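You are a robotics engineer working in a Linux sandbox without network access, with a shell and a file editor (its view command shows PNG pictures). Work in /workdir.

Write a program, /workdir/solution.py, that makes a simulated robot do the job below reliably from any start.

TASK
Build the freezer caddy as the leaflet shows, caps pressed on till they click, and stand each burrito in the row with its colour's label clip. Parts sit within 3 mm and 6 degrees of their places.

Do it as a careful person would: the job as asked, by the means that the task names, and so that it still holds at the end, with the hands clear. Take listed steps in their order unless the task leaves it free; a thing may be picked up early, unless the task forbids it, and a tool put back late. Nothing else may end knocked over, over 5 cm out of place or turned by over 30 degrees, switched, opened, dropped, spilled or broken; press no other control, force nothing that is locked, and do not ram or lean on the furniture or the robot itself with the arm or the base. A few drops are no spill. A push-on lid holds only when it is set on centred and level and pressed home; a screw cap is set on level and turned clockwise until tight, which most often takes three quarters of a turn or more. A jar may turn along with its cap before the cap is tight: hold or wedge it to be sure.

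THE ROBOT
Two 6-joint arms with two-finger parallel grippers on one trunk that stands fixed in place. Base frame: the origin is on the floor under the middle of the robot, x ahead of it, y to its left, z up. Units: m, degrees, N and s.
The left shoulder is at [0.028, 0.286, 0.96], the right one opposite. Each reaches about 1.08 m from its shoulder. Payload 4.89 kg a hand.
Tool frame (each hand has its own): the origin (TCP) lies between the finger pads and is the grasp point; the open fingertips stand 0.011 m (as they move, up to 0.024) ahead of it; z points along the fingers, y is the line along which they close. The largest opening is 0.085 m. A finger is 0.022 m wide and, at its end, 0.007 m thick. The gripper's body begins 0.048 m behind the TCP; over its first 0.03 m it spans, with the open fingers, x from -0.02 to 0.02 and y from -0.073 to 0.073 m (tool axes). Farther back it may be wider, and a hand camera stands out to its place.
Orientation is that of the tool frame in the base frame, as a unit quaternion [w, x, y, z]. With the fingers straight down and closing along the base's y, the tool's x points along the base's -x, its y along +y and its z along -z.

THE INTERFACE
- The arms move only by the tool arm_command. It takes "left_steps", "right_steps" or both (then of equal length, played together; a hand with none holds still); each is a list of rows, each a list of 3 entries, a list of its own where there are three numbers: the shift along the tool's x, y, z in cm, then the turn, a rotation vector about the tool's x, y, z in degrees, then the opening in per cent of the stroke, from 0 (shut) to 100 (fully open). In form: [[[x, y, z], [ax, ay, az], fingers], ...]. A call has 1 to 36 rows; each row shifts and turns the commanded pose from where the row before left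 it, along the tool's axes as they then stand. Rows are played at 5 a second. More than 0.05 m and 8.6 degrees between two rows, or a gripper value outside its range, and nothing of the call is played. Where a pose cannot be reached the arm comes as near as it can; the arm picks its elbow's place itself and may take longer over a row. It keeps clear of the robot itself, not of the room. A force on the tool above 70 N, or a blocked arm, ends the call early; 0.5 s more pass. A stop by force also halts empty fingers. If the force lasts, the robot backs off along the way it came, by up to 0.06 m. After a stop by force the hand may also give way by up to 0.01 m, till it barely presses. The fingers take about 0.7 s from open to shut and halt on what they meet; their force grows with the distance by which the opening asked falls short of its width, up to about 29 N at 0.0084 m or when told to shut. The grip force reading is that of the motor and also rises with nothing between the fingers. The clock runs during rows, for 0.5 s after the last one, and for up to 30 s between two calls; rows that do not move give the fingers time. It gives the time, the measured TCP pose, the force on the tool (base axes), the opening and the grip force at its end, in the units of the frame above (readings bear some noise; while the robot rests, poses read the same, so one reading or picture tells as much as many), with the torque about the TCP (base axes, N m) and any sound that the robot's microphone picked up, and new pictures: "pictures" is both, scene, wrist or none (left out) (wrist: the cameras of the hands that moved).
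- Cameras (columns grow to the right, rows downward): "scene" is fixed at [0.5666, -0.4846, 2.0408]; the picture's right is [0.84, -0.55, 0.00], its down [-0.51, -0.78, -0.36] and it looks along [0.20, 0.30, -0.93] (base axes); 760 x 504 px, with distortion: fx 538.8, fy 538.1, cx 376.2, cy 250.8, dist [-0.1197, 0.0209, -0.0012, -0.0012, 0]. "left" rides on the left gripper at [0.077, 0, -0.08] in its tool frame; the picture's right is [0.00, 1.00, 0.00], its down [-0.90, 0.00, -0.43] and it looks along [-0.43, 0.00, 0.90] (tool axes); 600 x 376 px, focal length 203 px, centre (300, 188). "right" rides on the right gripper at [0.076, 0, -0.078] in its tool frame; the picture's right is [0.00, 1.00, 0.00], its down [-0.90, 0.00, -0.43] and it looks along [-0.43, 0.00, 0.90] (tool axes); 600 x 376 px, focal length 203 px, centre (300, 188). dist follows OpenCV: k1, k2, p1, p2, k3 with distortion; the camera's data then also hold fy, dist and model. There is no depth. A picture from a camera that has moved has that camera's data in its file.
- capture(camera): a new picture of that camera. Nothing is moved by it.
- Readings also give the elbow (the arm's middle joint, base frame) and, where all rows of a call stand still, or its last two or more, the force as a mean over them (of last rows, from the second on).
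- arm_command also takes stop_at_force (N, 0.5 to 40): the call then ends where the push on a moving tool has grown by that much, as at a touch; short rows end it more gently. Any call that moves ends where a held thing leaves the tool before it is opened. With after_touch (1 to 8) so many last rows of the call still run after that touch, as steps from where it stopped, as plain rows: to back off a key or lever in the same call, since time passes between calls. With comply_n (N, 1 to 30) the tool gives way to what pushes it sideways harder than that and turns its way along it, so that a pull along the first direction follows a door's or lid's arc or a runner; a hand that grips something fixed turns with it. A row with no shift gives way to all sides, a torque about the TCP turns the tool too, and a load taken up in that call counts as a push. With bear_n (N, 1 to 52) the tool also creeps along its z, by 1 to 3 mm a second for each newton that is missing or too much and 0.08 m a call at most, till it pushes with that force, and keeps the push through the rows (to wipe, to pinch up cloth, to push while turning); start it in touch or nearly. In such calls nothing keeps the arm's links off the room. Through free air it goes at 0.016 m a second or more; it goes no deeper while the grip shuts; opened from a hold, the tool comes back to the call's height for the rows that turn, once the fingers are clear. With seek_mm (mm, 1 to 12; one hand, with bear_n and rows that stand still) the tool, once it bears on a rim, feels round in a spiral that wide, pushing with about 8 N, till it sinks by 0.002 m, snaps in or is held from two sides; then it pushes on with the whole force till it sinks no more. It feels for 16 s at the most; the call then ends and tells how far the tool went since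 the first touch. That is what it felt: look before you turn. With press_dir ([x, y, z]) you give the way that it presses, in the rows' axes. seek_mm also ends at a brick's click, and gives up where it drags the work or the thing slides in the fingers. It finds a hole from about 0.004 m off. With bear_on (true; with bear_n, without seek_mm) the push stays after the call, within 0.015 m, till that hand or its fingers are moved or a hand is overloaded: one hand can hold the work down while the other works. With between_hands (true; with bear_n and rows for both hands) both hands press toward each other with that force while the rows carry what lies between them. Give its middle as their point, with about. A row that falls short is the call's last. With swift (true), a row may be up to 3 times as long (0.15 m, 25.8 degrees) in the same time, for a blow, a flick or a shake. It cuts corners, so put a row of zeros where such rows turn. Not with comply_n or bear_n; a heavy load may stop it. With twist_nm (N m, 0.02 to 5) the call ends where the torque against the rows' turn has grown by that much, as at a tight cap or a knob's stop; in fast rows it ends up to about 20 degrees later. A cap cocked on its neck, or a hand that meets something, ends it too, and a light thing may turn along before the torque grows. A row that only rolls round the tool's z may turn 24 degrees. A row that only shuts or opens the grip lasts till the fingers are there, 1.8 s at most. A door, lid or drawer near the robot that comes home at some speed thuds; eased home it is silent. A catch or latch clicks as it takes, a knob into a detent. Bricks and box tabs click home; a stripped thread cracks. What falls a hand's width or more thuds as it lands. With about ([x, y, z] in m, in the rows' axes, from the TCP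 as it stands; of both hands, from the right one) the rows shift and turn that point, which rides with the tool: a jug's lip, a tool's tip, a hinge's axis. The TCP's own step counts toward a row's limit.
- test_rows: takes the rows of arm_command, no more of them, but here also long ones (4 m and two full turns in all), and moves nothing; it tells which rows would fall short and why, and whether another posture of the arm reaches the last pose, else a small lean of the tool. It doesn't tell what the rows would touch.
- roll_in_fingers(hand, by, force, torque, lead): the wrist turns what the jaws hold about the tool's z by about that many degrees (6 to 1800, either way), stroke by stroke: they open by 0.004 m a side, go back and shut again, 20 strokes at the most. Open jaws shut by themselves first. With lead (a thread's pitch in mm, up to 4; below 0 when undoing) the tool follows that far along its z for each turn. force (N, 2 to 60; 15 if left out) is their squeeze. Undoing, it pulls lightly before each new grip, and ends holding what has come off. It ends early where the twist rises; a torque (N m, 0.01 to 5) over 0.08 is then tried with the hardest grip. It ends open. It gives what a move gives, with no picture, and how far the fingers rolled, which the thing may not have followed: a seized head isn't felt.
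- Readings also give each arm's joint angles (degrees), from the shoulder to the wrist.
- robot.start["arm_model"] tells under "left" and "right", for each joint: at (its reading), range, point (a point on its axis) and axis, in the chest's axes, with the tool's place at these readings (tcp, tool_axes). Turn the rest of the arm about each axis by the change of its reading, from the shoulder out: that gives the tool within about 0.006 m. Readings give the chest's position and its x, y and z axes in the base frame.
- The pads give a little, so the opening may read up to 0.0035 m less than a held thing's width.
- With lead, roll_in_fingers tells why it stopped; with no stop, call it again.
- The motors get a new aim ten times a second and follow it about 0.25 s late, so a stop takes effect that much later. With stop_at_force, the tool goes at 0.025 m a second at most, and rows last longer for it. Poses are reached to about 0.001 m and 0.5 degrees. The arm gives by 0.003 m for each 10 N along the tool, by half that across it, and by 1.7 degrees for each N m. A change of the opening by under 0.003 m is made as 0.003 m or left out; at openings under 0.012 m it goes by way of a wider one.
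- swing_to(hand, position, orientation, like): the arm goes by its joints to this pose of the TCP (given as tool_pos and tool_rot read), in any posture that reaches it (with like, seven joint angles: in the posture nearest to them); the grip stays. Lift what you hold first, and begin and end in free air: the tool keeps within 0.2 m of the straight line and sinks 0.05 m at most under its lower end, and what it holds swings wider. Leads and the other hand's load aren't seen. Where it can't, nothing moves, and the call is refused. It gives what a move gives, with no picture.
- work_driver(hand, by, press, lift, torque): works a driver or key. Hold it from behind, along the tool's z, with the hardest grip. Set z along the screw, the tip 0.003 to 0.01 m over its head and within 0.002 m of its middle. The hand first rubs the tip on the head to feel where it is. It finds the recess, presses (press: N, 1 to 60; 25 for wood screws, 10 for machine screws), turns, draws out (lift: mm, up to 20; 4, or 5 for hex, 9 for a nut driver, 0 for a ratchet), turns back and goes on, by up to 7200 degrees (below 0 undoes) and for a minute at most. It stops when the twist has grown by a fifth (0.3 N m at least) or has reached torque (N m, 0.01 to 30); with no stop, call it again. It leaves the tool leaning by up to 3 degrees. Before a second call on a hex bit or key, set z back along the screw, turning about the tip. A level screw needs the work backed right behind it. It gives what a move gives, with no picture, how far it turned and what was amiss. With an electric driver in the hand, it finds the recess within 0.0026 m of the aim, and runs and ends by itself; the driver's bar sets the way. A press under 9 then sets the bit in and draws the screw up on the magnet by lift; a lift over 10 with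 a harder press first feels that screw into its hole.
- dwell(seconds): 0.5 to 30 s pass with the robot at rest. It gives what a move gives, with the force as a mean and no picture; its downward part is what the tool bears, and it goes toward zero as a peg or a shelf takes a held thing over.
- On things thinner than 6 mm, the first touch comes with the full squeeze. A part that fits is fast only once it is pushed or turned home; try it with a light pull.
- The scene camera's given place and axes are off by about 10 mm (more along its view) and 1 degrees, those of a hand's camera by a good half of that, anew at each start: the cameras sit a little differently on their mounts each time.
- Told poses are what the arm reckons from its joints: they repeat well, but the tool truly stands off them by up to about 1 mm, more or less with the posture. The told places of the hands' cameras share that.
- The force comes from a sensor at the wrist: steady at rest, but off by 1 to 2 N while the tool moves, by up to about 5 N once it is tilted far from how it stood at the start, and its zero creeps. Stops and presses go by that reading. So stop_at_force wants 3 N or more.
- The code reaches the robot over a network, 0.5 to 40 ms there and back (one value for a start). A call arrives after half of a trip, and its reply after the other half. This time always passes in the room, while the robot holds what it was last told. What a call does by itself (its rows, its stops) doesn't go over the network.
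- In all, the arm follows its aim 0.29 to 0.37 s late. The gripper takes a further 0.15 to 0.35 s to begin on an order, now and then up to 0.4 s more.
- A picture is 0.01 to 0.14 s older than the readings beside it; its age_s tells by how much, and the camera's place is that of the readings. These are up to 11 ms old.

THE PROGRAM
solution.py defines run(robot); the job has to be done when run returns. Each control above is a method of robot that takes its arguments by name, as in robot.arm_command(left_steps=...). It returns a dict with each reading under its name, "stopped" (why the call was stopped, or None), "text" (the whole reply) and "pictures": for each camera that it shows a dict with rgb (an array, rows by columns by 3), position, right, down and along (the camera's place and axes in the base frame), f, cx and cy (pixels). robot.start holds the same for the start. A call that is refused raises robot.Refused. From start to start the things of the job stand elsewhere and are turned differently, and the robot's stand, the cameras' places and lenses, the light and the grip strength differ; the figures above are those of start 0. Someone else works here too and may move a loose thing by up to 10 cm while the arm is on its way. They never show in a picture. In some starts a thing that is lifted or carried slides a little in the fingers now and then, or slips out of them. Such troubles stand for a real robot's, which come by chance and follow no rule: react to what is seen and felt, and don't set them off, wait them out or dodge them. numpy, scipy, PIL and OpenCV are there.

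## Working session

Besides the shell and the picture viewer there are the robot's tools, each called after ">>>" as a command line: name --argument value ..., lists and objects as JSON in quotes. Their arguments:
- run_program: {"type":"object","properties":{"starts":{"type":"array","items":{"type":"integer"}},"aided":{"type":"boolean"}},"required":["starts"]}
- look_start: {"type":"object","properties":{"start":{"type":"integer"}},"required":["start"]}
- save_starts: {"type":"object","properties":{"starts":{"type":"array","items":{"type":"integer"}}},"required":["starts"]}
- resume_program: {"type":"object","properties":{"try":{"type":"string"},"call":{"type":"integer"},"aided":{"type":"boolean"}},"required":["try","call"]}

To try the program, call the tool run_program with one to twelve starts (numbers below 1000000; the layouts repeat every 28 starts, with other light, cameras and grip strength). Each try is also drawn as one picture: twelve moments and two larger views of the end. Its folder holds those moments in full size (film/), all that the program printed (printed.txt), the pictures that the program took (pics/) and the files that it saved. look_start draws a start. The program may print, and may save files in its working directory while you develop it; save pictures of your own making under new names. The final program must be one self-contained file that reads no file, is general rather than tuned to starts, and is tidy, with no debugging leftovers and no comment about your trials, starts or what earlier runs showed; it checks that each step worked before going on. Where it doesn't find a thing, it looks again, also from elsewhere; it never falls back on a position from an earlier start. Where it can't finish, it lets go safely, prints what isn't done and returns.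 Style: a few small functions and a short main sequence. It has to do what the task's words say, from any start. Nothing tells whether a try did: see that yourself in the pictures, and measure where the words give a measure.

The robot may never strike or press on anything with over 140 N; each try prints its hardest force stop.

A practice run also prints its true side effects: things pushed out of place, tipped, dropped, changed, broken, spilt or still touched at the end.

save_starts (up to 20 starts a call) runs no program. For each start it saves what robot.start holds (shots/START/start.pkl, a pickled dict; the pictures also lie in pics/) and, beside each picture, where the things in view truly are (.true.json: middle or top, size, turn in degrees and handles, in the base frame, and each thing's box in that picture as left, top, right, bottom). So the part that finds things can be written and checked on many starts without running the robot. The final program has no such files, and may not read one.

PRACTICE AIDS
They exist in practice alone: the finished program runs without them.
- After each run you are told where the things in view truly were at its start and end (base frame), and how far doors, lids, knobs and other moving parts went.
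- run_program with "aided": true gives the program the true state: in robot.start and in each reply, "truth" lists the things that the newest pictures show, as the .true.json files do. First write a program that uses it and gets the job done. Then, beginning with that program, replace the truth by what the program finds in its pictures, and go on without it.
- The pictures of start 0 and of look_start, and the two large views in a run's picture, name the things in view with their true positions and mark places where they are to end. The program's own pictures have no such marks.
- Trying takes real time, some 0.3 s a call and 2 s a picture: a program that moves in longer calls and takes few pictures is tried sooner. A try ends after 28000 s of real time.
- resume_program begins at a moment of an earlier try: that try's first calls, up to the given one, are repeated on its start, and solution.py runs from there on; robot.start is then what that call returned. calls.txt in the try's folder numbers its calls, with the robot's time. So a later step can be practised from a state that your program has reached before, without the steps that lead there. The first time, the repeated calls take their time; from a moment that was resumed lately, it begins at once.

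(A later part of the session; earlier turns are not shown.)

```bash
cd /workdir && cat src/c_*.py src/d_*.py
```

```text
# ---------------------------------------------------------------- arms

UPPER, FORE, WRIST, SIDE, HAND = 425, 392, 100, 134, 242  # link lengths


def camera_pose(picture):
    pose = shift(*np.multiply(picture["position"], 1000))
    axes = np.column_stack([picture[key] for key in ("right", "down", "along")])
    pose[:3, :3] = Rotation.from_matrix(axes).as_matrix()
    return pose


class Arm:
    """One arm: its readings, its kinematics and its moves.

    A posture is (heading, shoulder, elbow, hand pitch, hand lean, hand spin)."""

    def __init__(self, robot, name):
        self.robot, self.name, self.side = robot, name, 1 if name == "left" else -1
        self.foot = shift(60, 420 * self.side, 960)
        self.home = shift(450, 380 * self.side, 1200) @ DOWN
        self.opening, self.grasp, self.sag, self.cast, self.heard = OPEN, None, 0, None, ""
        self.read(robot.start)
        self.told_mount = inv(self.pose) @ camera_pose(robot.start["pictures"][name])
        self.mount = Frame(self.told_mount)

    def read(self, reply):
        w, x, y, z = reply[self.name + "_tool_rot"]
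        self.pose = shift(*np.multiply(reply[self.name + "_tool_pos"], 1000))
        self.pose[:3, :3] = Rotation.from_quat([x, y, z, w]).as_matrix()
        self.gap = reply[self.name + "_finger_gap"] * 1000
        self.force = np.array(reply[self.name + "_wrist_force"])  #DBG
        self.stopped, self.heard = reply["stopped"], self.heard + str(reply.get("heard", ""))

    def posture(self, pose):
        wrist = placed(inv(self.foot) @ pose, np.array([0, 0, -HAND]))
        out = np.sqrt(max(wrist[0] ** 2 + wrist[1] ** 2 - SIDE ** 2, 1))
        heading = np.degrees(np.arctan2(wrist[1], wrist[0]) + self.side * np.arctan2(SIDE, out))
        hand = turn(z=-heading) @ pose @ DOWN
        pitch, lean = np.arctan2(hand[0, 2], hand[2, 2]), -np.arcsin(np.clip(hand[1, 2], -1, 1))
        spin = np.arctan2(hand[1, 0], hand[1, 1])
        out, up = out - WRIST * np.cos(pitch), wrist[2] + WRIST * np.sin(pitch)
        elbow = np.arccos(np.clip((out ** 2 + up ** 2 - UPPER ** 2 - FORE ** 2) / (2 * UPPER * FORE), -1, 1))
        shoulder = np.arctan2(out, up) - np.arctan2(FORE * np.sin(elbow), UPPER + FORE * np.cos(elbow))
        return np.r_[heading, np.degrees([shoulder, elbow, pitch, lean, spin])]

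    def links(self, posture):
        """The poses of forearm, wrist and tool."""
        heading, shoulder, elbow, pitch, lean, spin = posture
        forearm = self.foot @ turn(z=heading) @ turn(y=shoulder) @ shift(z=UPPER) @ turn(y=elbow)
        wrist = forearm @ shift(0, -self.side * SIDE, FORE) @ turn(y=pitch - shoulder - elbow)
        return forearm, wrist, wrist @ shift(WRIST) @ turn(x=lean) @ turn(z=spin) @ DOWN @ shift(z=HAND)

    def body(self, posture, gap):
        """The arm's parts, the fingers first."""
        forearm, wrist, tool = self.links(posture)
        return [Thing(fingers(round(gap)), tool), Thing(FITTINGS, tool), Thing(PALM, tool), Thing(WRIST_JOINT, wrist),
                Thing(WRIST_BEAM, wrist @ shift(y=self.side * SIDE / 2)), Thing(FOREARM, forearm)]

    def reaches(self, pose, slack=0):
        _, _, elbow, _, lean, spin = self.posture(pose)
        return 13 - slack < elbow < 150 + slack and abs(lean) < 70 + slack and abs(spin) < 168 + slack

    def strain(self, pose):
        """How awkward a pose is for the arm."""
        _, _, elbow, _, _, spin = self.posture(pose)
        tilt, roll = np.degrees(np.arccos(np.clip(-pose[2, 2], -1, 1))), abs(np.degrees(np.arcsin(pose[2, 1])))
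        return tilt / 6 + tilt ** 2 / 200 + roll + max(28 - elbow, 0) + abs(spin) / 20 + max(abs(spin) - 130, 0) / 2

    def looking(self, target, orientation, distance):
        """The tool pose that shows a target from this distance, or from as near as the arm reaches."""
        sight = orientation[:3, :3] @ [-0.14, 0, 0.99]
        camera = shift(*target - distance * sight - orientation[:3, 3]) @ orientation
        return self.drawn_in(camera @ shift(*-self.told_mount[:3, 3]))

    def drawn_in(self, pose):
        """The pose, brought toward the shoulder as far as is needed to reach it."""
        toward_shoulder = (self.foot - pose)[:2, 3] / 100
        return next(filter(self.reaches, (shift(*toward_shoulder * back) @ pose for back in range(40))), pose)

    def raised(self, posture, height):
        """The posture with the shoulder turned back until the tool is this high."""
        while self.links(posture)[2][2, 3] < height and posture[1] > -30:
            posture = posture - [0, 1, 0, 0, 0, 0]
        return posture

    def arc(self, postures):
        """Tool poses, a row apart, along a path that is straight in the joints."""
        poses = []
        for a, b in zip(postures, postures[1:]):
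            change = abs(b - a)
            count = int(max(change[:3].sum() / 3.5, norm(change[3:]) / 6.5 + change[0] / 8)) + 1
            shares = [0.3, *range(1, count), count - 0.3, count] if change.any() else []
            poses += [self.links(a + (b - a) * share / count)[2] for share in shares]
        return poses

    def skim(self, track, goal, free):
        """Yields the lowest route along a track on the counter that is free for a sagging load, if there is one."""
        start, end = self.posture(self.pose), self.posture(goal)
        run = np.r_[0, np.cumsum(norm(np.diff(track, axis=0), axis=1) + 0.01)]
        floor, poses, heights = min(self.pose[2, 3], goal[2, 3] - self.sag), [], []
        for share in np.linspace(0, 1, int(max(run[-1] / 22, norm(end - start) / 8)) + 2):
            pose = self.links(start + (end - start) * share)[2]
            pose[:3, 3] = *(np.interp(share * run[-1], run, line) for line in np.transpose(track)), 0
            clear = (z for z in floor + np.arange(0, 250, 12) if free(self.drawn_in(shift(z=z) @ pose)))
            heights.append(self.sag + next(clear, np.inf))
            poses.append(pose)
        heights[0], heights[-1] = self.pose[2, 3], goal[2, 3]
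        heights = maximum_filter1d(heights, 3)
        if np.isfinite(heights).all():
            poses = [self.drawn_in(shift(z=z) @ pose) for z, pose in zip(heights, poses)]
            if all(map(self.reaches, poses)):
                yield poses + [goal]

    def play(self, rows, **options):
        self.heard = ""
        for first in range(0, len(rows), 36):
            try:
                self.read(self.robot.arm_command(**{self.name + "_steps": rows[first:first + 36]}, **options))
            except self.robot.Refused as refusal:
                raise Trouble(f"a move was refused: {refusal}")
            if self.stopped and "left the tool" in self.stopped:
                raise Trouble(f"something slipped out of the {self.name} hand")
            if self.stopped:
                return

    def follow(self, poses, step=45, rest=1, **options):
        """Move through these poses in straight lines."""
        rows, here, fingers = [], self.pose, self.opening / OPEN * 100
        for goal in poses:
            way = offset(here, goal)
            count = int(max(norm(way[:3]) / step, norm(way[3:]) / 8.3)) + 1
            for i in range(count):
                stride = turn(*way[3:] * i / count)[:3, :3].T @ way[:3] / count
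                rows.append([list(stride / 10), list(way[3:] / count), fingers])
            here = goal
        self.play(rows + [[[0, 0, 0], [0, 0, 0], fingers]] * rest, **options)

    def move(self, poses, step=45, **options):
        """Follow poses through free air."""
        self.follow(poses, step, **options)
        if self.stopped or not within(self.pose, poses[-1], 5, 3):
            raise Trouble(f"the {self.name} arm did not arrive: {self.stopped or 'it fell short'}")

    def settle(self, pose):
        """Move to a pose nearby, as exactly as the arm can."""
        for _ in range(3):
            if not within(self.pose, pose, 0.6, 0.35):
                self.follow([pose], step=20)

    def grip(self, opening):
        if opening != self.opening:
            self.opening = opening
            self.play([[[0, 0, 0], [0, 0, 0], opening / OPEN * 100]])

    def still_holds(self):
        self.play([[[0, 0, 0], [0, 0, 0], 0]] * 5)
        return self.gap > self.grasp.width - 3


# ---------------------------------------------------------------- seeing

CELL, GRID, GRID_CORNER = 3, (440, 190), shift(-660, -225)  # the cells in which the counter is searched


def every(*tests):
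    return np.clip(np.min(tests, axis=0), 0, 1)


def excess(image):
    """How much brighter each pixel is than its surroundings."""
    return image - np.maximum(cv2.medianBlur(np.clip(image * 100, 0, 255).astype("u1"), 121) / np.float32(100), 0.85)


def band(light, r, b):
    """The likeness to the paper band round a burrito."""
    return every((-b - 0.06) / 0.07, (0.14 - abs(r)) / 0.06, (light - 0.55) / 0.2)


# Colours are told by a pixel's lightness and by how much more red and blue than green it holds.
LIKENESS = {
    "grey": lambda light, r, b: every((b - r) / 0.14, (0.42 - b + r) / 0.1, (1 - light) / 0.15),
    "black": lambda light, r, b: every((0.75 - light) / 0.3, (0.25 - abs(b)) / 0.1, (0.25 - abs(r)) / 0.1),
    "dull": lambda light, r, b: every((0.95 - light) / 0.3, (0.25 - abs(b)) / 0.1, (0.25 - abs(r)) / 0.1),
    "blue": lambda light, r, b: every((b - r - 0.2) / 0.2, b / 0.1),
    "white": lambda light, r, b: every(excess(light + b - r) / 0.3, (0.35 - abs(b - r)) / 0.1, (b + 0.15) / 0.1),
    "paper": lambda light, r, b: every((light - 0.3) / 0.3),
    "pale": lambda light, r, b: every((light - 0.35) / 0.2, (0.35 - abs(b - r)) / 0.1, b / 0.1 + 2, r / 0.1 + 1.5),
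    "wood": lambda light, r, b: every((-b - 0.08) / 0.12, r / 0.1, (0.55 - r) / 0.1),
    "red": lambda light, r, b: every((r - 0.1) / 0.15, (b + r / 4 + 0.15) / 0.1) + band(light, r, b),
    "green": lambda light, r, b: every((-r - 0.08) / 0.12, (-b - 0.03) / 0.1) + band(light, r, b),
}
ALIKE = {"black": "grey"}
AT_EDGES = {"white": "pale", "black": "dull"}  # allows for shade and gloss
CONTRAST = {
    "grey": lambda light, r, b: -2 * light,
    "black": lambda light, r, b: -light,
    "blue": lambda light, r, b: 2 * (b - r),
    "white": lambda light, r, b: 2 * (light + np.minimum(b - r, 0.75 - 2 * (b - r))),
    "paper": lambda light, r, b: -8 * r,
    "wood": lambda light, r, b: 2 * (r - b),
    "red": lambda light, r, b: 2 * np.minimum(r, 0.5),
    "green": lambda light, r, b: 2 * np.minimum(-r / np.minimum(0.3 + light, 1), 0.4),
    "green checks": lambda light, r, b: 0.6 * np.tanh(np.minimum(-b, 0.45 - 2 * r) / 0.2),
}


def sample(image, pixels):
    pixels = pixels.astype("f4")
    return cv2.remap(image, pixels[..., 0], pixels[..., 1], cv2.INTER_LINEAR, borderMode=cv2.BORDER_REPLICATE)


class View(Frame):
    """A picture from a hand camera; its pose is that of the tool."""

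    def __init__(self, arm, picture, robot_parts):
        super().__init__(arm.pose)
        self.mount = arm.mount
        self.focal, self.centre = picture["f"], np.array([picture["cx"], picture["cy"]]) - 0.5
        self.robot_parts = robot_parts + [Thing(fingers(round(arm.gap)), STILL, self)]
        rgb = picture["rgb"].astype("f4")
        self.size = np.array(rgb.shape[1::-1])
        if arm.cast is None:
            arm.cast = np.median(rgb[60:200, 150:450], axis=(0, 1))
        light = rgb @ np.float32([0.299, 0.587, 0.114])
        self.light = light / np.percentile(light[:200], 70)
        red, green, blue = cv2.split(cv2.GaussianBlur(rgb, (0, 0), 0.7) / arm.cast)
        level = (red + green + blue) / 3 + 0.03
        self.redness, self.blueness = (red - green) / level, (blue - green) / level
        self.sharpness = level / cv2.GaussianBlur(level, (0, 0), 2.5)

    @lru_cache(40)
    def likeness(self, colour):
        """From 0 to 1 for each pixel; the counter's own colour is the neutral one."""
        return np.minimum(LIKENESS[colour](self.light, self.redness, self.blueness), 1)

    @lru_cache(40)
    def channel(self, colour):
        """A picture in which things of this colour stand out brightly."""
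        return CONTRAST[colour](self.light, self.redness * self.sharpness, self.blueness * self.sharpness)

    @property
    def camera(self):
        return self.pose @ self.mount.local

    def project(self, pose, points):
        seen = placed(inv(self.camera) @ pose, points)
        return seen[..., :2] / np.maximum(seen[..., 2:], 5) * self.focal + self.centre

    def cover(self, things):
        """The pixels that these things cover."""
        mask = np.zeros(self.light.shape, "u1")
        for thing in things:
            for piece in thing.shape.pieces:
                if placed(inv(self.camera) @ thing.pose, piece)[:, 2].min() > 0:
                    cv2.fillConvexPoly(mask, cv2.convexHull(self.project(thing.pose, piece).round().astype("i4")), 1)
        return mask

    def depths(self, thing, pixels):
        """How far along the view each piece of a thing lies at these pixels."""
        camera = inv(thing.pose) @ self.camera
        rays = np.c_[(pixels - self.centre) / self.focal, np.ones(len(pixels))]
        return thing.shape.entry(camera[:3, 3], rays @ camera[:3, :3].T)

    def outline(self, thing, others):
        """Points of a thing that show on its outline, and the outline's normals in the picture."""
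        points, normals, owners = [np.zeros((0, 3))], [np.zeros((0, 2))], [np.zeros(0, int)]
        to_camera = inv(self.camera) @ thing.pose
        for index, piece in enumerate(thing.shape.exact):
            if placed(to_camera, piece)[:, 2].min() < 15:
                continue
            pixels = self.project(thing.pose, piece)
            hull = cv2.convexHull(pixels.astype("f4"), returnPoints=False)[:, 0]
            hull = np.r_[hull, hull[0]]
            sides = np.diff(pixels[hull], axis=0)
            run = np.r_[0, np.cumsum(norm(sides, axis=1))]
            place = np.interp(np.arange(1, run[-1], max(2.5, run[-1] / 160)), run, np.arange(len(run)))
            side, share = place.astype(int), place[:, None] % 1
            points.append(piece[hull[side]] * (1 - share) + piece[hull[side + 1]] * share)
            normals.append(sides[side, ::-1] * [1, -1] / np.diff(run)[side, None])
            owners.append(np.full(len(side), index))
        points, normals, owners = np.vstack(points), np.vstack(normals), np.concatenate(owners)
        pixels, depth = self.project(thing.pose, points), placed(to_camera, points)[:, 2]
        own = self.depths(thing, pixels + 2 * normals)
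        own[np.arange(len(own)), owners] = np.inf
        shown = np.isinf(own.min(1)) & (abs(pixels - self.size / 2) < self.size / 2 - 6).all(1)
        for other in others + self.robot_parts:
            if other is not thing and shown.any():
                behind = np.inf if other.shape.colour == thing.shape.colour else depth[shown] - 1
                inner, outer = (self.depths(other, (pixels + out * normals)[shown]).min(1) for out in (-2, 2.5))
                shown[shown] = (inner >= depth[shown] - 1) & (outer >= behind)
        return points[shown], normals[shown]

    def edges(self, thing, others, reach):
        """Outline points and normals, where the picture shows their edge, and whether it does."""
        points, normals = self.outline(thing, others)
        pixels = self.project(thing.pose, points)
        if not len(points):
            return points, normals, pixels, np.zeros(0, bool)
        grain = np.clip(0.8 * self.focal / placed(inv(self.camera) @ thing.pose, points)[:, 2:], 1, 2.5)
        normals, along = normals * grain, np.arange(-reach - 1, reach + 1.1, 0.25)
        lines = pixels[:, None] + along[:, None] * normals[:, None]
        colour = thing.shape.colour
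        image = self.channel("green checks" if thing.shape is GREEN_BURRITO else colour)
        profile = sum(sample(image, lines + (aside * normals[:, ::-1] * [1, -1])[:, None]) for aside in (-1, 0, 1)) / 3
        fall = profile[:, :-6] - profile[:, 6:]
        if colour == "white":
            fall = np.maximum(fall, -fall / 2)
        best = fall[:, 1:-1].argmax(1) + 1
        before, peak, after = (fall[np.arange(len(best)), best + i] for i in (-1, 0, 1))
        place = along[best + 3] + np.clip((after - before) / np.maximum(2 * peak - before - after, 1e-6) / 8, -.2, .2)
        seen = pixels + place[:, None] * normals
        like = sample(self.likeness(AT_EDGES.get(colour, colour)), (seen - 1.5 * normals)[None])[0]
        return points, normals / grain ** 2, seen, (peak > 0.12) & (peak >= np.maximum(before, after)) & (like > 0.25)


def trust(normals, seen):
    """The weights of edge points. Those on one line err together, so a long edge counts little more than a short."""
    normals = normals / norm(normals, axis=1, keepdims=True)
    in_line = (normals @ normals.T > 0.95) & (abs(normals @ seen.T - (normals * seen).sum(1)[:, None]) < 3)
    return 1 / (0.25 + 0.12 * in_line.sum(1))


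def fit(sights, others, loose, reaches=(5, 3, 2, 1.5)):
    """Adjust the loose frames until the things' outlines lie on the pictures' edges.

    loose maps each frame to how far its six numbers may be off.
    Returns for each frame the share of the outline that matches, of it and of what it carries."""
    start = [frame.local for frame in loose]
    spread = np.concatenate(list(loose.values()))
    steps = np.diag(spread)[spread > 0]
    state = np.zeros(len(steps))

    def misses(state):
        for frame, local, amounts in zip(loose, start, (state @ steps).reshape(-1, 6)):
            frame.local = turned(local, nudge(amounts))
        return np.concatenate([((view.project(thing.pose, points) - seen) * normals).sum(1)
                               for view, thing, points, normals, seen, _ in edges])

    sights = list(sights)
    for reach in reaches:
        edges = [(view, thing, *view.edges(thing, others, reach)) for view, thing in sights]
        found = np.concatenate([edge[-1] for edge in edges])
        weights = np.concatenate([trust(normals, view.project(thing.pose, points))
                                  for view, thing, points, normals, *_ in edges])
        miss = misses(state)
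        slopes = np.column_stack([misses(state + 0.01 * axis) - miss for axis in np.eye(len(state))]) / 0.01
        change = np.zeros(len(state))
        for _ in range(8):
            weighted = slopes.T * weights * found / (1 + ((miss + slopes @ change) * 3 / reach) ** 2)
            change = -np.linalg.solve(weighted @ slopes + np.eye(len(state)), weighted @ miss + state)
        state += change
        miss = misses(state)
    good = weights * found * (abs(miss) < 1.2)
    owners = np.array([thing if thing in loose else thing.holder for _, thing, points, *_ in edges for _ in points])
    return {frame: good[owners == frame].sum() / max(weights[owners == frame].sum(), 12) for frame in loose}


def occupancy(views, colour, known, corner, levels):
    """How well the views agree that each cell of a grid has this colour, where no known thing explains it."""
    votes = np.zeros((levels, *GRID[::-1], 2), "f4")
    same = [thing for thing in known if thing.shape.colour in (colour, "paper", ALIKE.get(colour))]
    for view in views:
        like, explained = view.likeness(colour), cv2.dilate(view.cover(same + view.robot_parts), np.ones((7, 7)))
        weight = np.maximum(like, 1 - view.cover(known)) * (1 - explained)
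        ballot = cv2.merge([like * weight, weight])
        lens = np.array([[view.focal, 0, view.centre[0]], [0, view.focal, view.centre[1]], [0, 0, 1]])
        to_picture = lens @ (inv(view.camera) @ corner)[:3] * [CELL, CELL, CELL, 1]
        for level, layer in enumerate(votes):
            plane = np.c_[to_picture[:, :2], to_picture[:, 2:] @ [level, 1]]
            layer += cv2.warpPerspective(ballot, plane, GRID, flags=cv2.INTER_LINEAR | cv2.WARP_INVERSE_MAP)
    return (votes[..., 0] / (votes[..., 1] + 0.2)) ** 2


def probes(shape, rest, lowest=-np.inf, highest=np.inf):
    """Points in and beside a shape, with weights that count for and against it."""
    corners = placed(rest, shape.corners)
    low, high = corners.min(0) - 10, corners.max(0) + 10
    low[2], high[2] = max(low[2], lowest), min(high[2], highest)
    points = np.random.default_rng(0).uniform(low, high, (9000, 3))
    distance = shape.distance(placed(inv(rest), points))
    inside, around = points[distance < 0][:200], points[(distance > 4) & (distance < 10)][:200]
    return np.r_[inside, around], np.r_[np.full(len(inside), 1 / len(inside)), np.full(len(around), -0.6 / len(around))]


def guesses(views, shape, known, site):
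    """For each way in which a shape can rest, where on the counter it fits the colours best."""
    corner = site @ GRID_CORNER
    volume = occupancy(views, shape.colour, known, corner, 23)
    for rest in shape.rests[:2]:
        points, weights = probes(shape, rest, 0, 66)
        inside = points[weights > 0]
        layer = volume[(inside[:12, 2] / CELL).astype(int)].mean(0)
        blur = inside[:, :2].std(0).min() / CELL + 0.3
        promise = cv2.GaussianBlur(layer, (0, 0), blur) - cv2.GaussianBlur(layer, (0, 0), 3 * blur)
        rows, columns = np.unravel_index(np.argsort(-promise, axis=None)[:1200], promise.shape)
        found = []
        for yaw in np.arange(-90, 90, 250 / shape.radius):
            x, y, z = (placed(turn(z=yaw), points) / CELL).round().astype(int).T
            cells = (z * GRID[1] + y + rows[:, None]) * GRID[0] + x + columns[:, None]
            scores = volume.take(cells, mode="clip") @ weights
            found.append((scores.max(), columns[scores.argmax()], rows[scores.argmax()], yaw))
        _, column, row, yaw = max(found)
        yield corner @ shift(column * CELL, row * CELL) @ turn(z=yaw) @ rest


def tumbles(views, shape, known, site):
    """Poses of any kind in which a shape fits the colours well, found by trial from where its colour gathers."""
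    corner, random = site @ GRID_CORNER, np.random.default_rng(len(views))
    volume = np.pad(occupancy(views, shape.colour, known, corner, 55), 1).T
    points, weights = probes(shape, STILL)
    promise = gaussian_filter(volume, min(shape.radius / 12, 4))
    peaks = np.argwhere((promise == maximum_filter(promise, 13)) & (promise > promise.max() / 4))
    peaks = sorted(peaks, key=lambda cell: -promise[tuple(cell)])[:4]
    found, scale = [], np.repeat([shape.radius / 5 + 3, 1], 3)
    for cell in peaks * 5:
        best = np.r_[(cell - 1) * CELL, 0, 0, 0]
        for size in [1.5] + list(np.geomspace(0.6, 0.03, 11)):
            tries = best + random.normal(size=(400 if size > 1 else 100, 6)) * size * scale
            turns = Rotation.from_rotvec(tries[:, 3:]).as_matrix()
            cells = ((turns @ points.T + tries[:, :3, None]) / CELL + 1.5).astype(int)
            scores = volume[tuple(np.clip(cells[:, i], 0, volume.shape[i] - 1) for i in range(3))] @ weights
            best = tries[scores.argmax()]
        found.append((scores.max(), corner @ shift(*best[:3]) @ turn(*np.degrees(best[3:]))))
    return [pose for _, pose in sorted(found, key=lambda pair: -pair[0])[:12]]
```

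```bash
cd /workdir && cat src/f_*.py src/g_*.py
```

```text
# ---------------------------------------------------------------- the bench

class Bench:
    """The two arms and what is known of the things on the counter."""

    def __init__(self, robot):
        self.robot, self.arms = robot, [Arm(robot, "left"), Arm(robot, "right")]
        self.things = [Thing(TOP, shift(z=COUNTER))]
        self.site = shift(800, 0, COUNTER) @ turn(z=-90)  # the middle of the work, with y toward the wall
        self.base = None

    def other(self, arm):
        return self.arms[arm is self.arms[0]]

    def held_by(self, holder):
        return [thing for thing in self.things if thing.holder is holder]

    def loose(self, shape):
        return [thing for thing in self.held_by(None) if thing.shape is shape]

    def loads(self):
        return [thing for thing in self.things if thing.holder in self.arms]

    def built(self):
        """The rigid parts that are in the caddy."""
        return [part for part in self.held_by(self.base) if part.shape.rounding < 10]

    def filled(self, goal):
        return any(part.holder and norm((part.local - goal)[:3, 3]) < 20 for part in self.held_by(self.base))

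    def missing(self):
        return [(shape, goal) for shape, goal in STEPS if not self.filled(goal)]

    def free_slots(self, places=SLOTS):
        """Where a panel could stand in a rack."""
        slots = [rack.pose @ shift(0, y, 38) for rack in self.loose(RACK) for y in places]
        return [slot for slot in slots if all(norm((thing.pose - slot)[:3, 3]) > 20 for thing in self.things)]

    def without(self, *things):
        return [thing for thing in self.things if thing not in things]

    def margin(self, arm, tool, more=()):
        """The clearance of an arm, and of what it holds, from all else."""
        other, load = self.other(arm), self.held_by(arm)
        movers = arm.body(arm.posture(tool), arm.gap) + [Thing(part.shape, tool @ part.local) for part in load]
        return clearance(movers, [*self.without(*load), *other.body(other.posture(other.pose), other.gap), *more])

    def travel(self, arm, goal):
        """Go by the first route whose clearance grows well from that at its two ends."""
        if within(arm.pose, goal, 2, 1):
            return
        ends = [(pose[:3, 3], self.margin(arm, pose)) for pose in (arm.pose, goal)]
        for care in (0.6, 0.4, 0.2):
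            def free(pose):
                wanted = [min(margin, care * margin) - 1 + care * norm(pose[:3, 3] - end) / 2.4 for end, margin in ends]
                return self.margin(arm, pose) >= min(40 * care, *wanted)
            for poses in self.routes(arm, goal, free):
                if all(map(free, poses)):
                    return arm.move(poses)
        raise Trouble(f"no free way for the {arm.name} arm")

    def routes(self, arm, goal, free):
        """Routes to try. A load is kept low over the counter where that can be done."""
        if self.held_by(arm):
            for track in self.tracks(arm.pose[:2, 3], goal[:2, 3], self.held_by(arm)[0].shape):
                yield from arm.skim(track, goal, free)
        start, end = arm.posture(arm.pose), arm.posture(goal)
        yield arm.arc([start, end])
        for height, middle in (1070, []), (1150, []), (1250, []), (1250, [arm.posture(arm.home)]):
            yield arm.arc([start, arm.raised(start, height), *middle, arm.raised(end, height), end])

    def tracks(self, start, end, load):
        """Ways over the counter, straight or by the caddy's corners; first those where a fall would do least harm."""
        def cost(track):
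            points = np.vstack([np.linspace(a, b, int(norm(b - a) / 5) + 1) for a, b in zip(track, track[1:])])
            x, y, _ = placed(inv(self.base.pose), np.c_[points, points[:, 0] * 0]).T
            over, behind = (abs(x) < 90) & (abs(y) < 62), (abs(x) < 120) & (y > 62)
            return len(points) + 3 * over.sum() * (load.radius < 40) + behind.sum()
        corners = [placed(self.base.pose, np.array([125 * x, 90 * y, 0]))[:2] for x, y in CORNERS]
        detours = [[], *zip(corners), *product(corners, corners)]
        return sorted(([start, *detour, end] for detour in detours), key=cost)[:2] + [[start, end]]

    def stand_by(self, arm):
        """Move an arm out of the way; with a load it stays over the counter."""
        waiting = arm.looking(placed(self.site, np.array([-arm.side * 420, -100, 0])), DOWN, 350)
        self.travel(arm, waiting if self.held_by(arm) else arm.home)

    def look(self, arm):
        other = self.other(arm)
        return View(arm, self.robot.capture(camera=arm.name)["pictures"][arm.name],
                    other.body(other.posture(other.pose), other.gap))

    def tour(self, arm, stops, centre=(0, 0, 0)):
        """Take pictures. A stop is a place (outward, back and up from centre), a side, a tilt and a distance."""
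        self.stand_by(self.other(arm))
        views = []
        for x, y, z, side, tilt, distance in stops:
            pose = arm.looking(placed(self.site, np.add([-arm.side * x, y, z], centre)),
                               self.site @ pointing(90 - arm.side * side, tilt), distance)
            if arm.reaches(pose) and self.margin(arm, pose) > 25:
                self.travel(arm, pose)
                views.append(self.look(arm))
        return views


# ---------------------------------------------------------------- finding things

FIRST_LOOKS = [(100, 0, 0, 0, 25, 430), (200, 0, 0, 30, 15, 450), (0, -80, 0, 15, 10, 450)]
AROUND_BASE = [(0, 0, 30, 0, 10, 270), (0, 0, 30, 80, 15, 280), (0, 0, 30, -60, 20, 280), (0, 0, 30, 45, 55, 280)]
OVER_COUNTER = [(200, -60, 0, 0, 5, 380), (420, 20, 0, 0, 15, 400), (260, 110, 0, 0, 25, 360)]
CLOSE_UP = [(0, 0, 0, 0, 15, 210), (0, 0, 0, 80, 35, 210), (0, 0, 0, -50, 35, 210)]
MATCH, TRACE = 0.35, 0.2  # the shares of its outline that a thing must show to be located, and to be there at all


def refit(views, thing, others, reaches=(6, 4, 3, 2)):
    """Fit a thing that lies about or is held; returns how well it matches."""
    play = [4, 0.5, 4, 1, 4, 0.5] if thing.holder else [4, 4, 3, 3, 3, 3] if thing.askew else [5, 5, 0, 0, 0, 4]
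    others = others + [Thing(RACK_LOAD, STILL, thing)] * (thing.shape is RACK)
    return fit(product(views, [thing]), others, {thing: play}, reaches)[thing]


def calibrate(base, arm, views):
    """Fit the bare base together with the place of the arm's camera."""
    loose = {base: [10, 10, 2, 0, 0, 4], arm.mount: [6, 6, 10, 1, 1, 1]}
    fit(product(views, [base]), [], loose, (14, 14, 12, 8, 5, 3))
    sights = [(view, thing) for view in views for thing in (base, view.robot_parts[-1])]
    return fit(sights, [], loose, (5, 3, 2, 1.5, 1.5))[base]


def find_base(bench):
    """Find the base and the leaflet, and calibrate the cameras on the way. Returns the pictures."""
    views = {arm: [] for arm in bench.arms}
    for stop in FIRST_LOOKS:
        for arm in bench.arms:
            views[arm] += bench.tour(arm, [stop])
        seen = sum(views.values(), [])
        base = Thing(BASE, next(guesses(seen, BASE, [], bench.site)))
        if refit(seen, base, [], (12, 8, 5)) > 0.1:
            break
    bench.base, bench.site = base, base.pose
    leaflet = Thing(LEAFLET, bench.site @ shift(0, 171) @ turn(x=-30))
    bench.things += [base, leaflet, Thing(LEAFLET_FOOT, turn(x=30), leaflet)]
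    for arm in reversed(bench.arms):
        views[arm] += bench.tour(arm, AROUND_BASE)
        match = calibrate(base, arm, views[arm])
        print("cal", arm.name, round(match, 2), offset(arm.told_mount, arm.mount.local).round(1), offset(bench.site, bench.base.pose).round(1))  #DBG
        if match < MATCH:
            raise Trouble("the caddy's base was not found")
    return [view for arm in bench.arms for view in views[arm][:-1]]


def right_way_up(views, part):
    """The pose of a part, turned so that its marks are where the pictures show them, and in doubt upright."""
    shape = part.shape

    def evidence(view, pose):
        eye = (inv(pose) @ view.camera)[:3, 3]
        pale, *beside = sample(view.channel(shape.colour), view.project(pose, shape.marks)).T
        contrast = np.clip(np.min(beside, axis=0) - pale, -0.1, 0.5).mean() - 0.04
        return contrast * max(eye @ shape.face / norm(eye) - 0.3, 0) * (200 / norm(eye)) ** 2

    def support(pose):
        return pose[2, 2] / 10 + sum(evidence(view, pose @ twin) for view, twin in product(views, HALF_TURN))

    return max(part.pose, part.pose @ turn(y=180), key=support)


def candidates(bench, views, shape):
    """Poses worth trying for a shape: by its colour, and in or on the racks."""
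    poses = list(guesses(views, shape, bench.things, bench.site))
    if shape is RACK:
        return [poses[0] @ shift(y=y) for y in range(-24, 41, 8)]
    if shape in PANELS:
        return poses + bench.free_slots()
    return poses + [shift(z=8) @ pose for pose in poses if clearance([Thing(shape, pose)], bench.loose(RACK)) < 6]


def search(bench, views, shape, anyhow, doubted):
    """Look for one more thing of this shape. After trouble it may lie anyhow, or have fallen into its place."""
    poses = candidates(bench, views, shape) + [thing.pose for thing in doubted if thing.shape is shape]
    things = [Thing(shape, pose) for pose in poses]
    matches = {thing: refit(views, thing, bench.things) - thing.askew / 10 for thing in things}
    if anyhow and shape is not RACK:
        for thing in (Thing(shape, pose) for pose in tumbles(views, shape, bench.things, bench.site)):
            matches[thing] = refit(views, thing, bench.things, (12, 8, 6, 4, 3, 2)) - 0.1
        for part in (Thing(shape, goal, bench.base) for kind, goal in bench.missing() if kind is shape):
            matches[part] = fit(product(views, [part]), bench.things, {part: [1, 1, 0.5, 1, 1, 1]})[part]
    solid = [thing for thing in bench.things if thing.shape is not RACK]
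    best = max(matches, key=lambda thing: matches[thing] - (not thing.holder and clearance([thing], solid) < -6))
    if matches[best] > MATCH and (best.holder or clearance([best], solid) >= -6):
        if shape is not RACK and len(shape.marks) and (anyhow or best.pose[2, 2] < 0.5) and not best.holder:
            best.local = right_way_up(views, best)
        bench.things.append(best)
    print("  found" if best in bench.things else "  NOT found", "again" * anyhow, shape.name, np.sort(list(matches.values()))[::-1][:4], "askew" * int(best.askew), describe(bench, best))  #DBG


def update(bench, views, anyhow=False, doubted=()):
    """Check what is known against the pictures and search them for what is missing; returns what is newly found."""
    doubted = [*doubted, *(thing for thing in bench.held_by(None)
                           if thing.shape in SEARCH_ORDER and refit(views, thing, bench.things) < MATCH + 0.1)]
    for thing in doubted: print("  doubted", thing.shape.name, describe(bench, thing))  #DBG
    bench.things = bench.without(*doubted)
    known = len(bench.things)
    for shape in dict.fromkeys(SEARCH_ORDER):
        for _ in range(SEARCH_ORDER.count(shape) - sum(thing.shape is shape for thing in bench.things)):
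            search(bench, views, shape, anyhow, doubted)
    return bench.things[known:]


def reconsider(bench, views, thing, match, starts, play):
    """Fit a thing afresh from each start. It is moved, and that is told, only if it then matches clearly better."""
    sights = list(product(views, [thing] + bench.built() * (thing is bench.base)))
    results = [(match + 0.08, thing.local)]
    for thing.local in starts:
        results.append((fit(sights, bench.things, {thing: play}, (12, 8, 5, 3, 2, 1.5))[thing], thing.local))
    best, thing.local = max(results, key=lambda result: result[0])
    return best > match + 0.08


def relocate(bench, views):
    """Find the caddy again, in case it has been moved."""
    base = bench.base
    match = fit(product(views, [base, *bench.built()]), bench.things, {base: [1.5, 1.5, 0.7, 0, 0, 0.7]})[base]
    guess = next(guesses(views, BASE, bench.without(base, *bench.held_by(base)), bench.site))
    reconsider(bench, views, base, match, [base.local, guess], [6, 6, 0, 0, 0, 3])
    print("  caddy", round(match, 2), offset(base.local, guess).round(1), offset(bench.site, base.pose).round(1))  #DBG


def look_round(bench, stops, side=0, centre=(0, 0, 0)):
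    """Pictures from both hands, taken from a little to the side if asked."""
    stops = [(x, y, z, heading + side, tilt, distance) for x, y, z, heading, tilt, distance in stops]
    return [view for arm in bench.arms for view in bench.tour(arm, stops, centre)]
```

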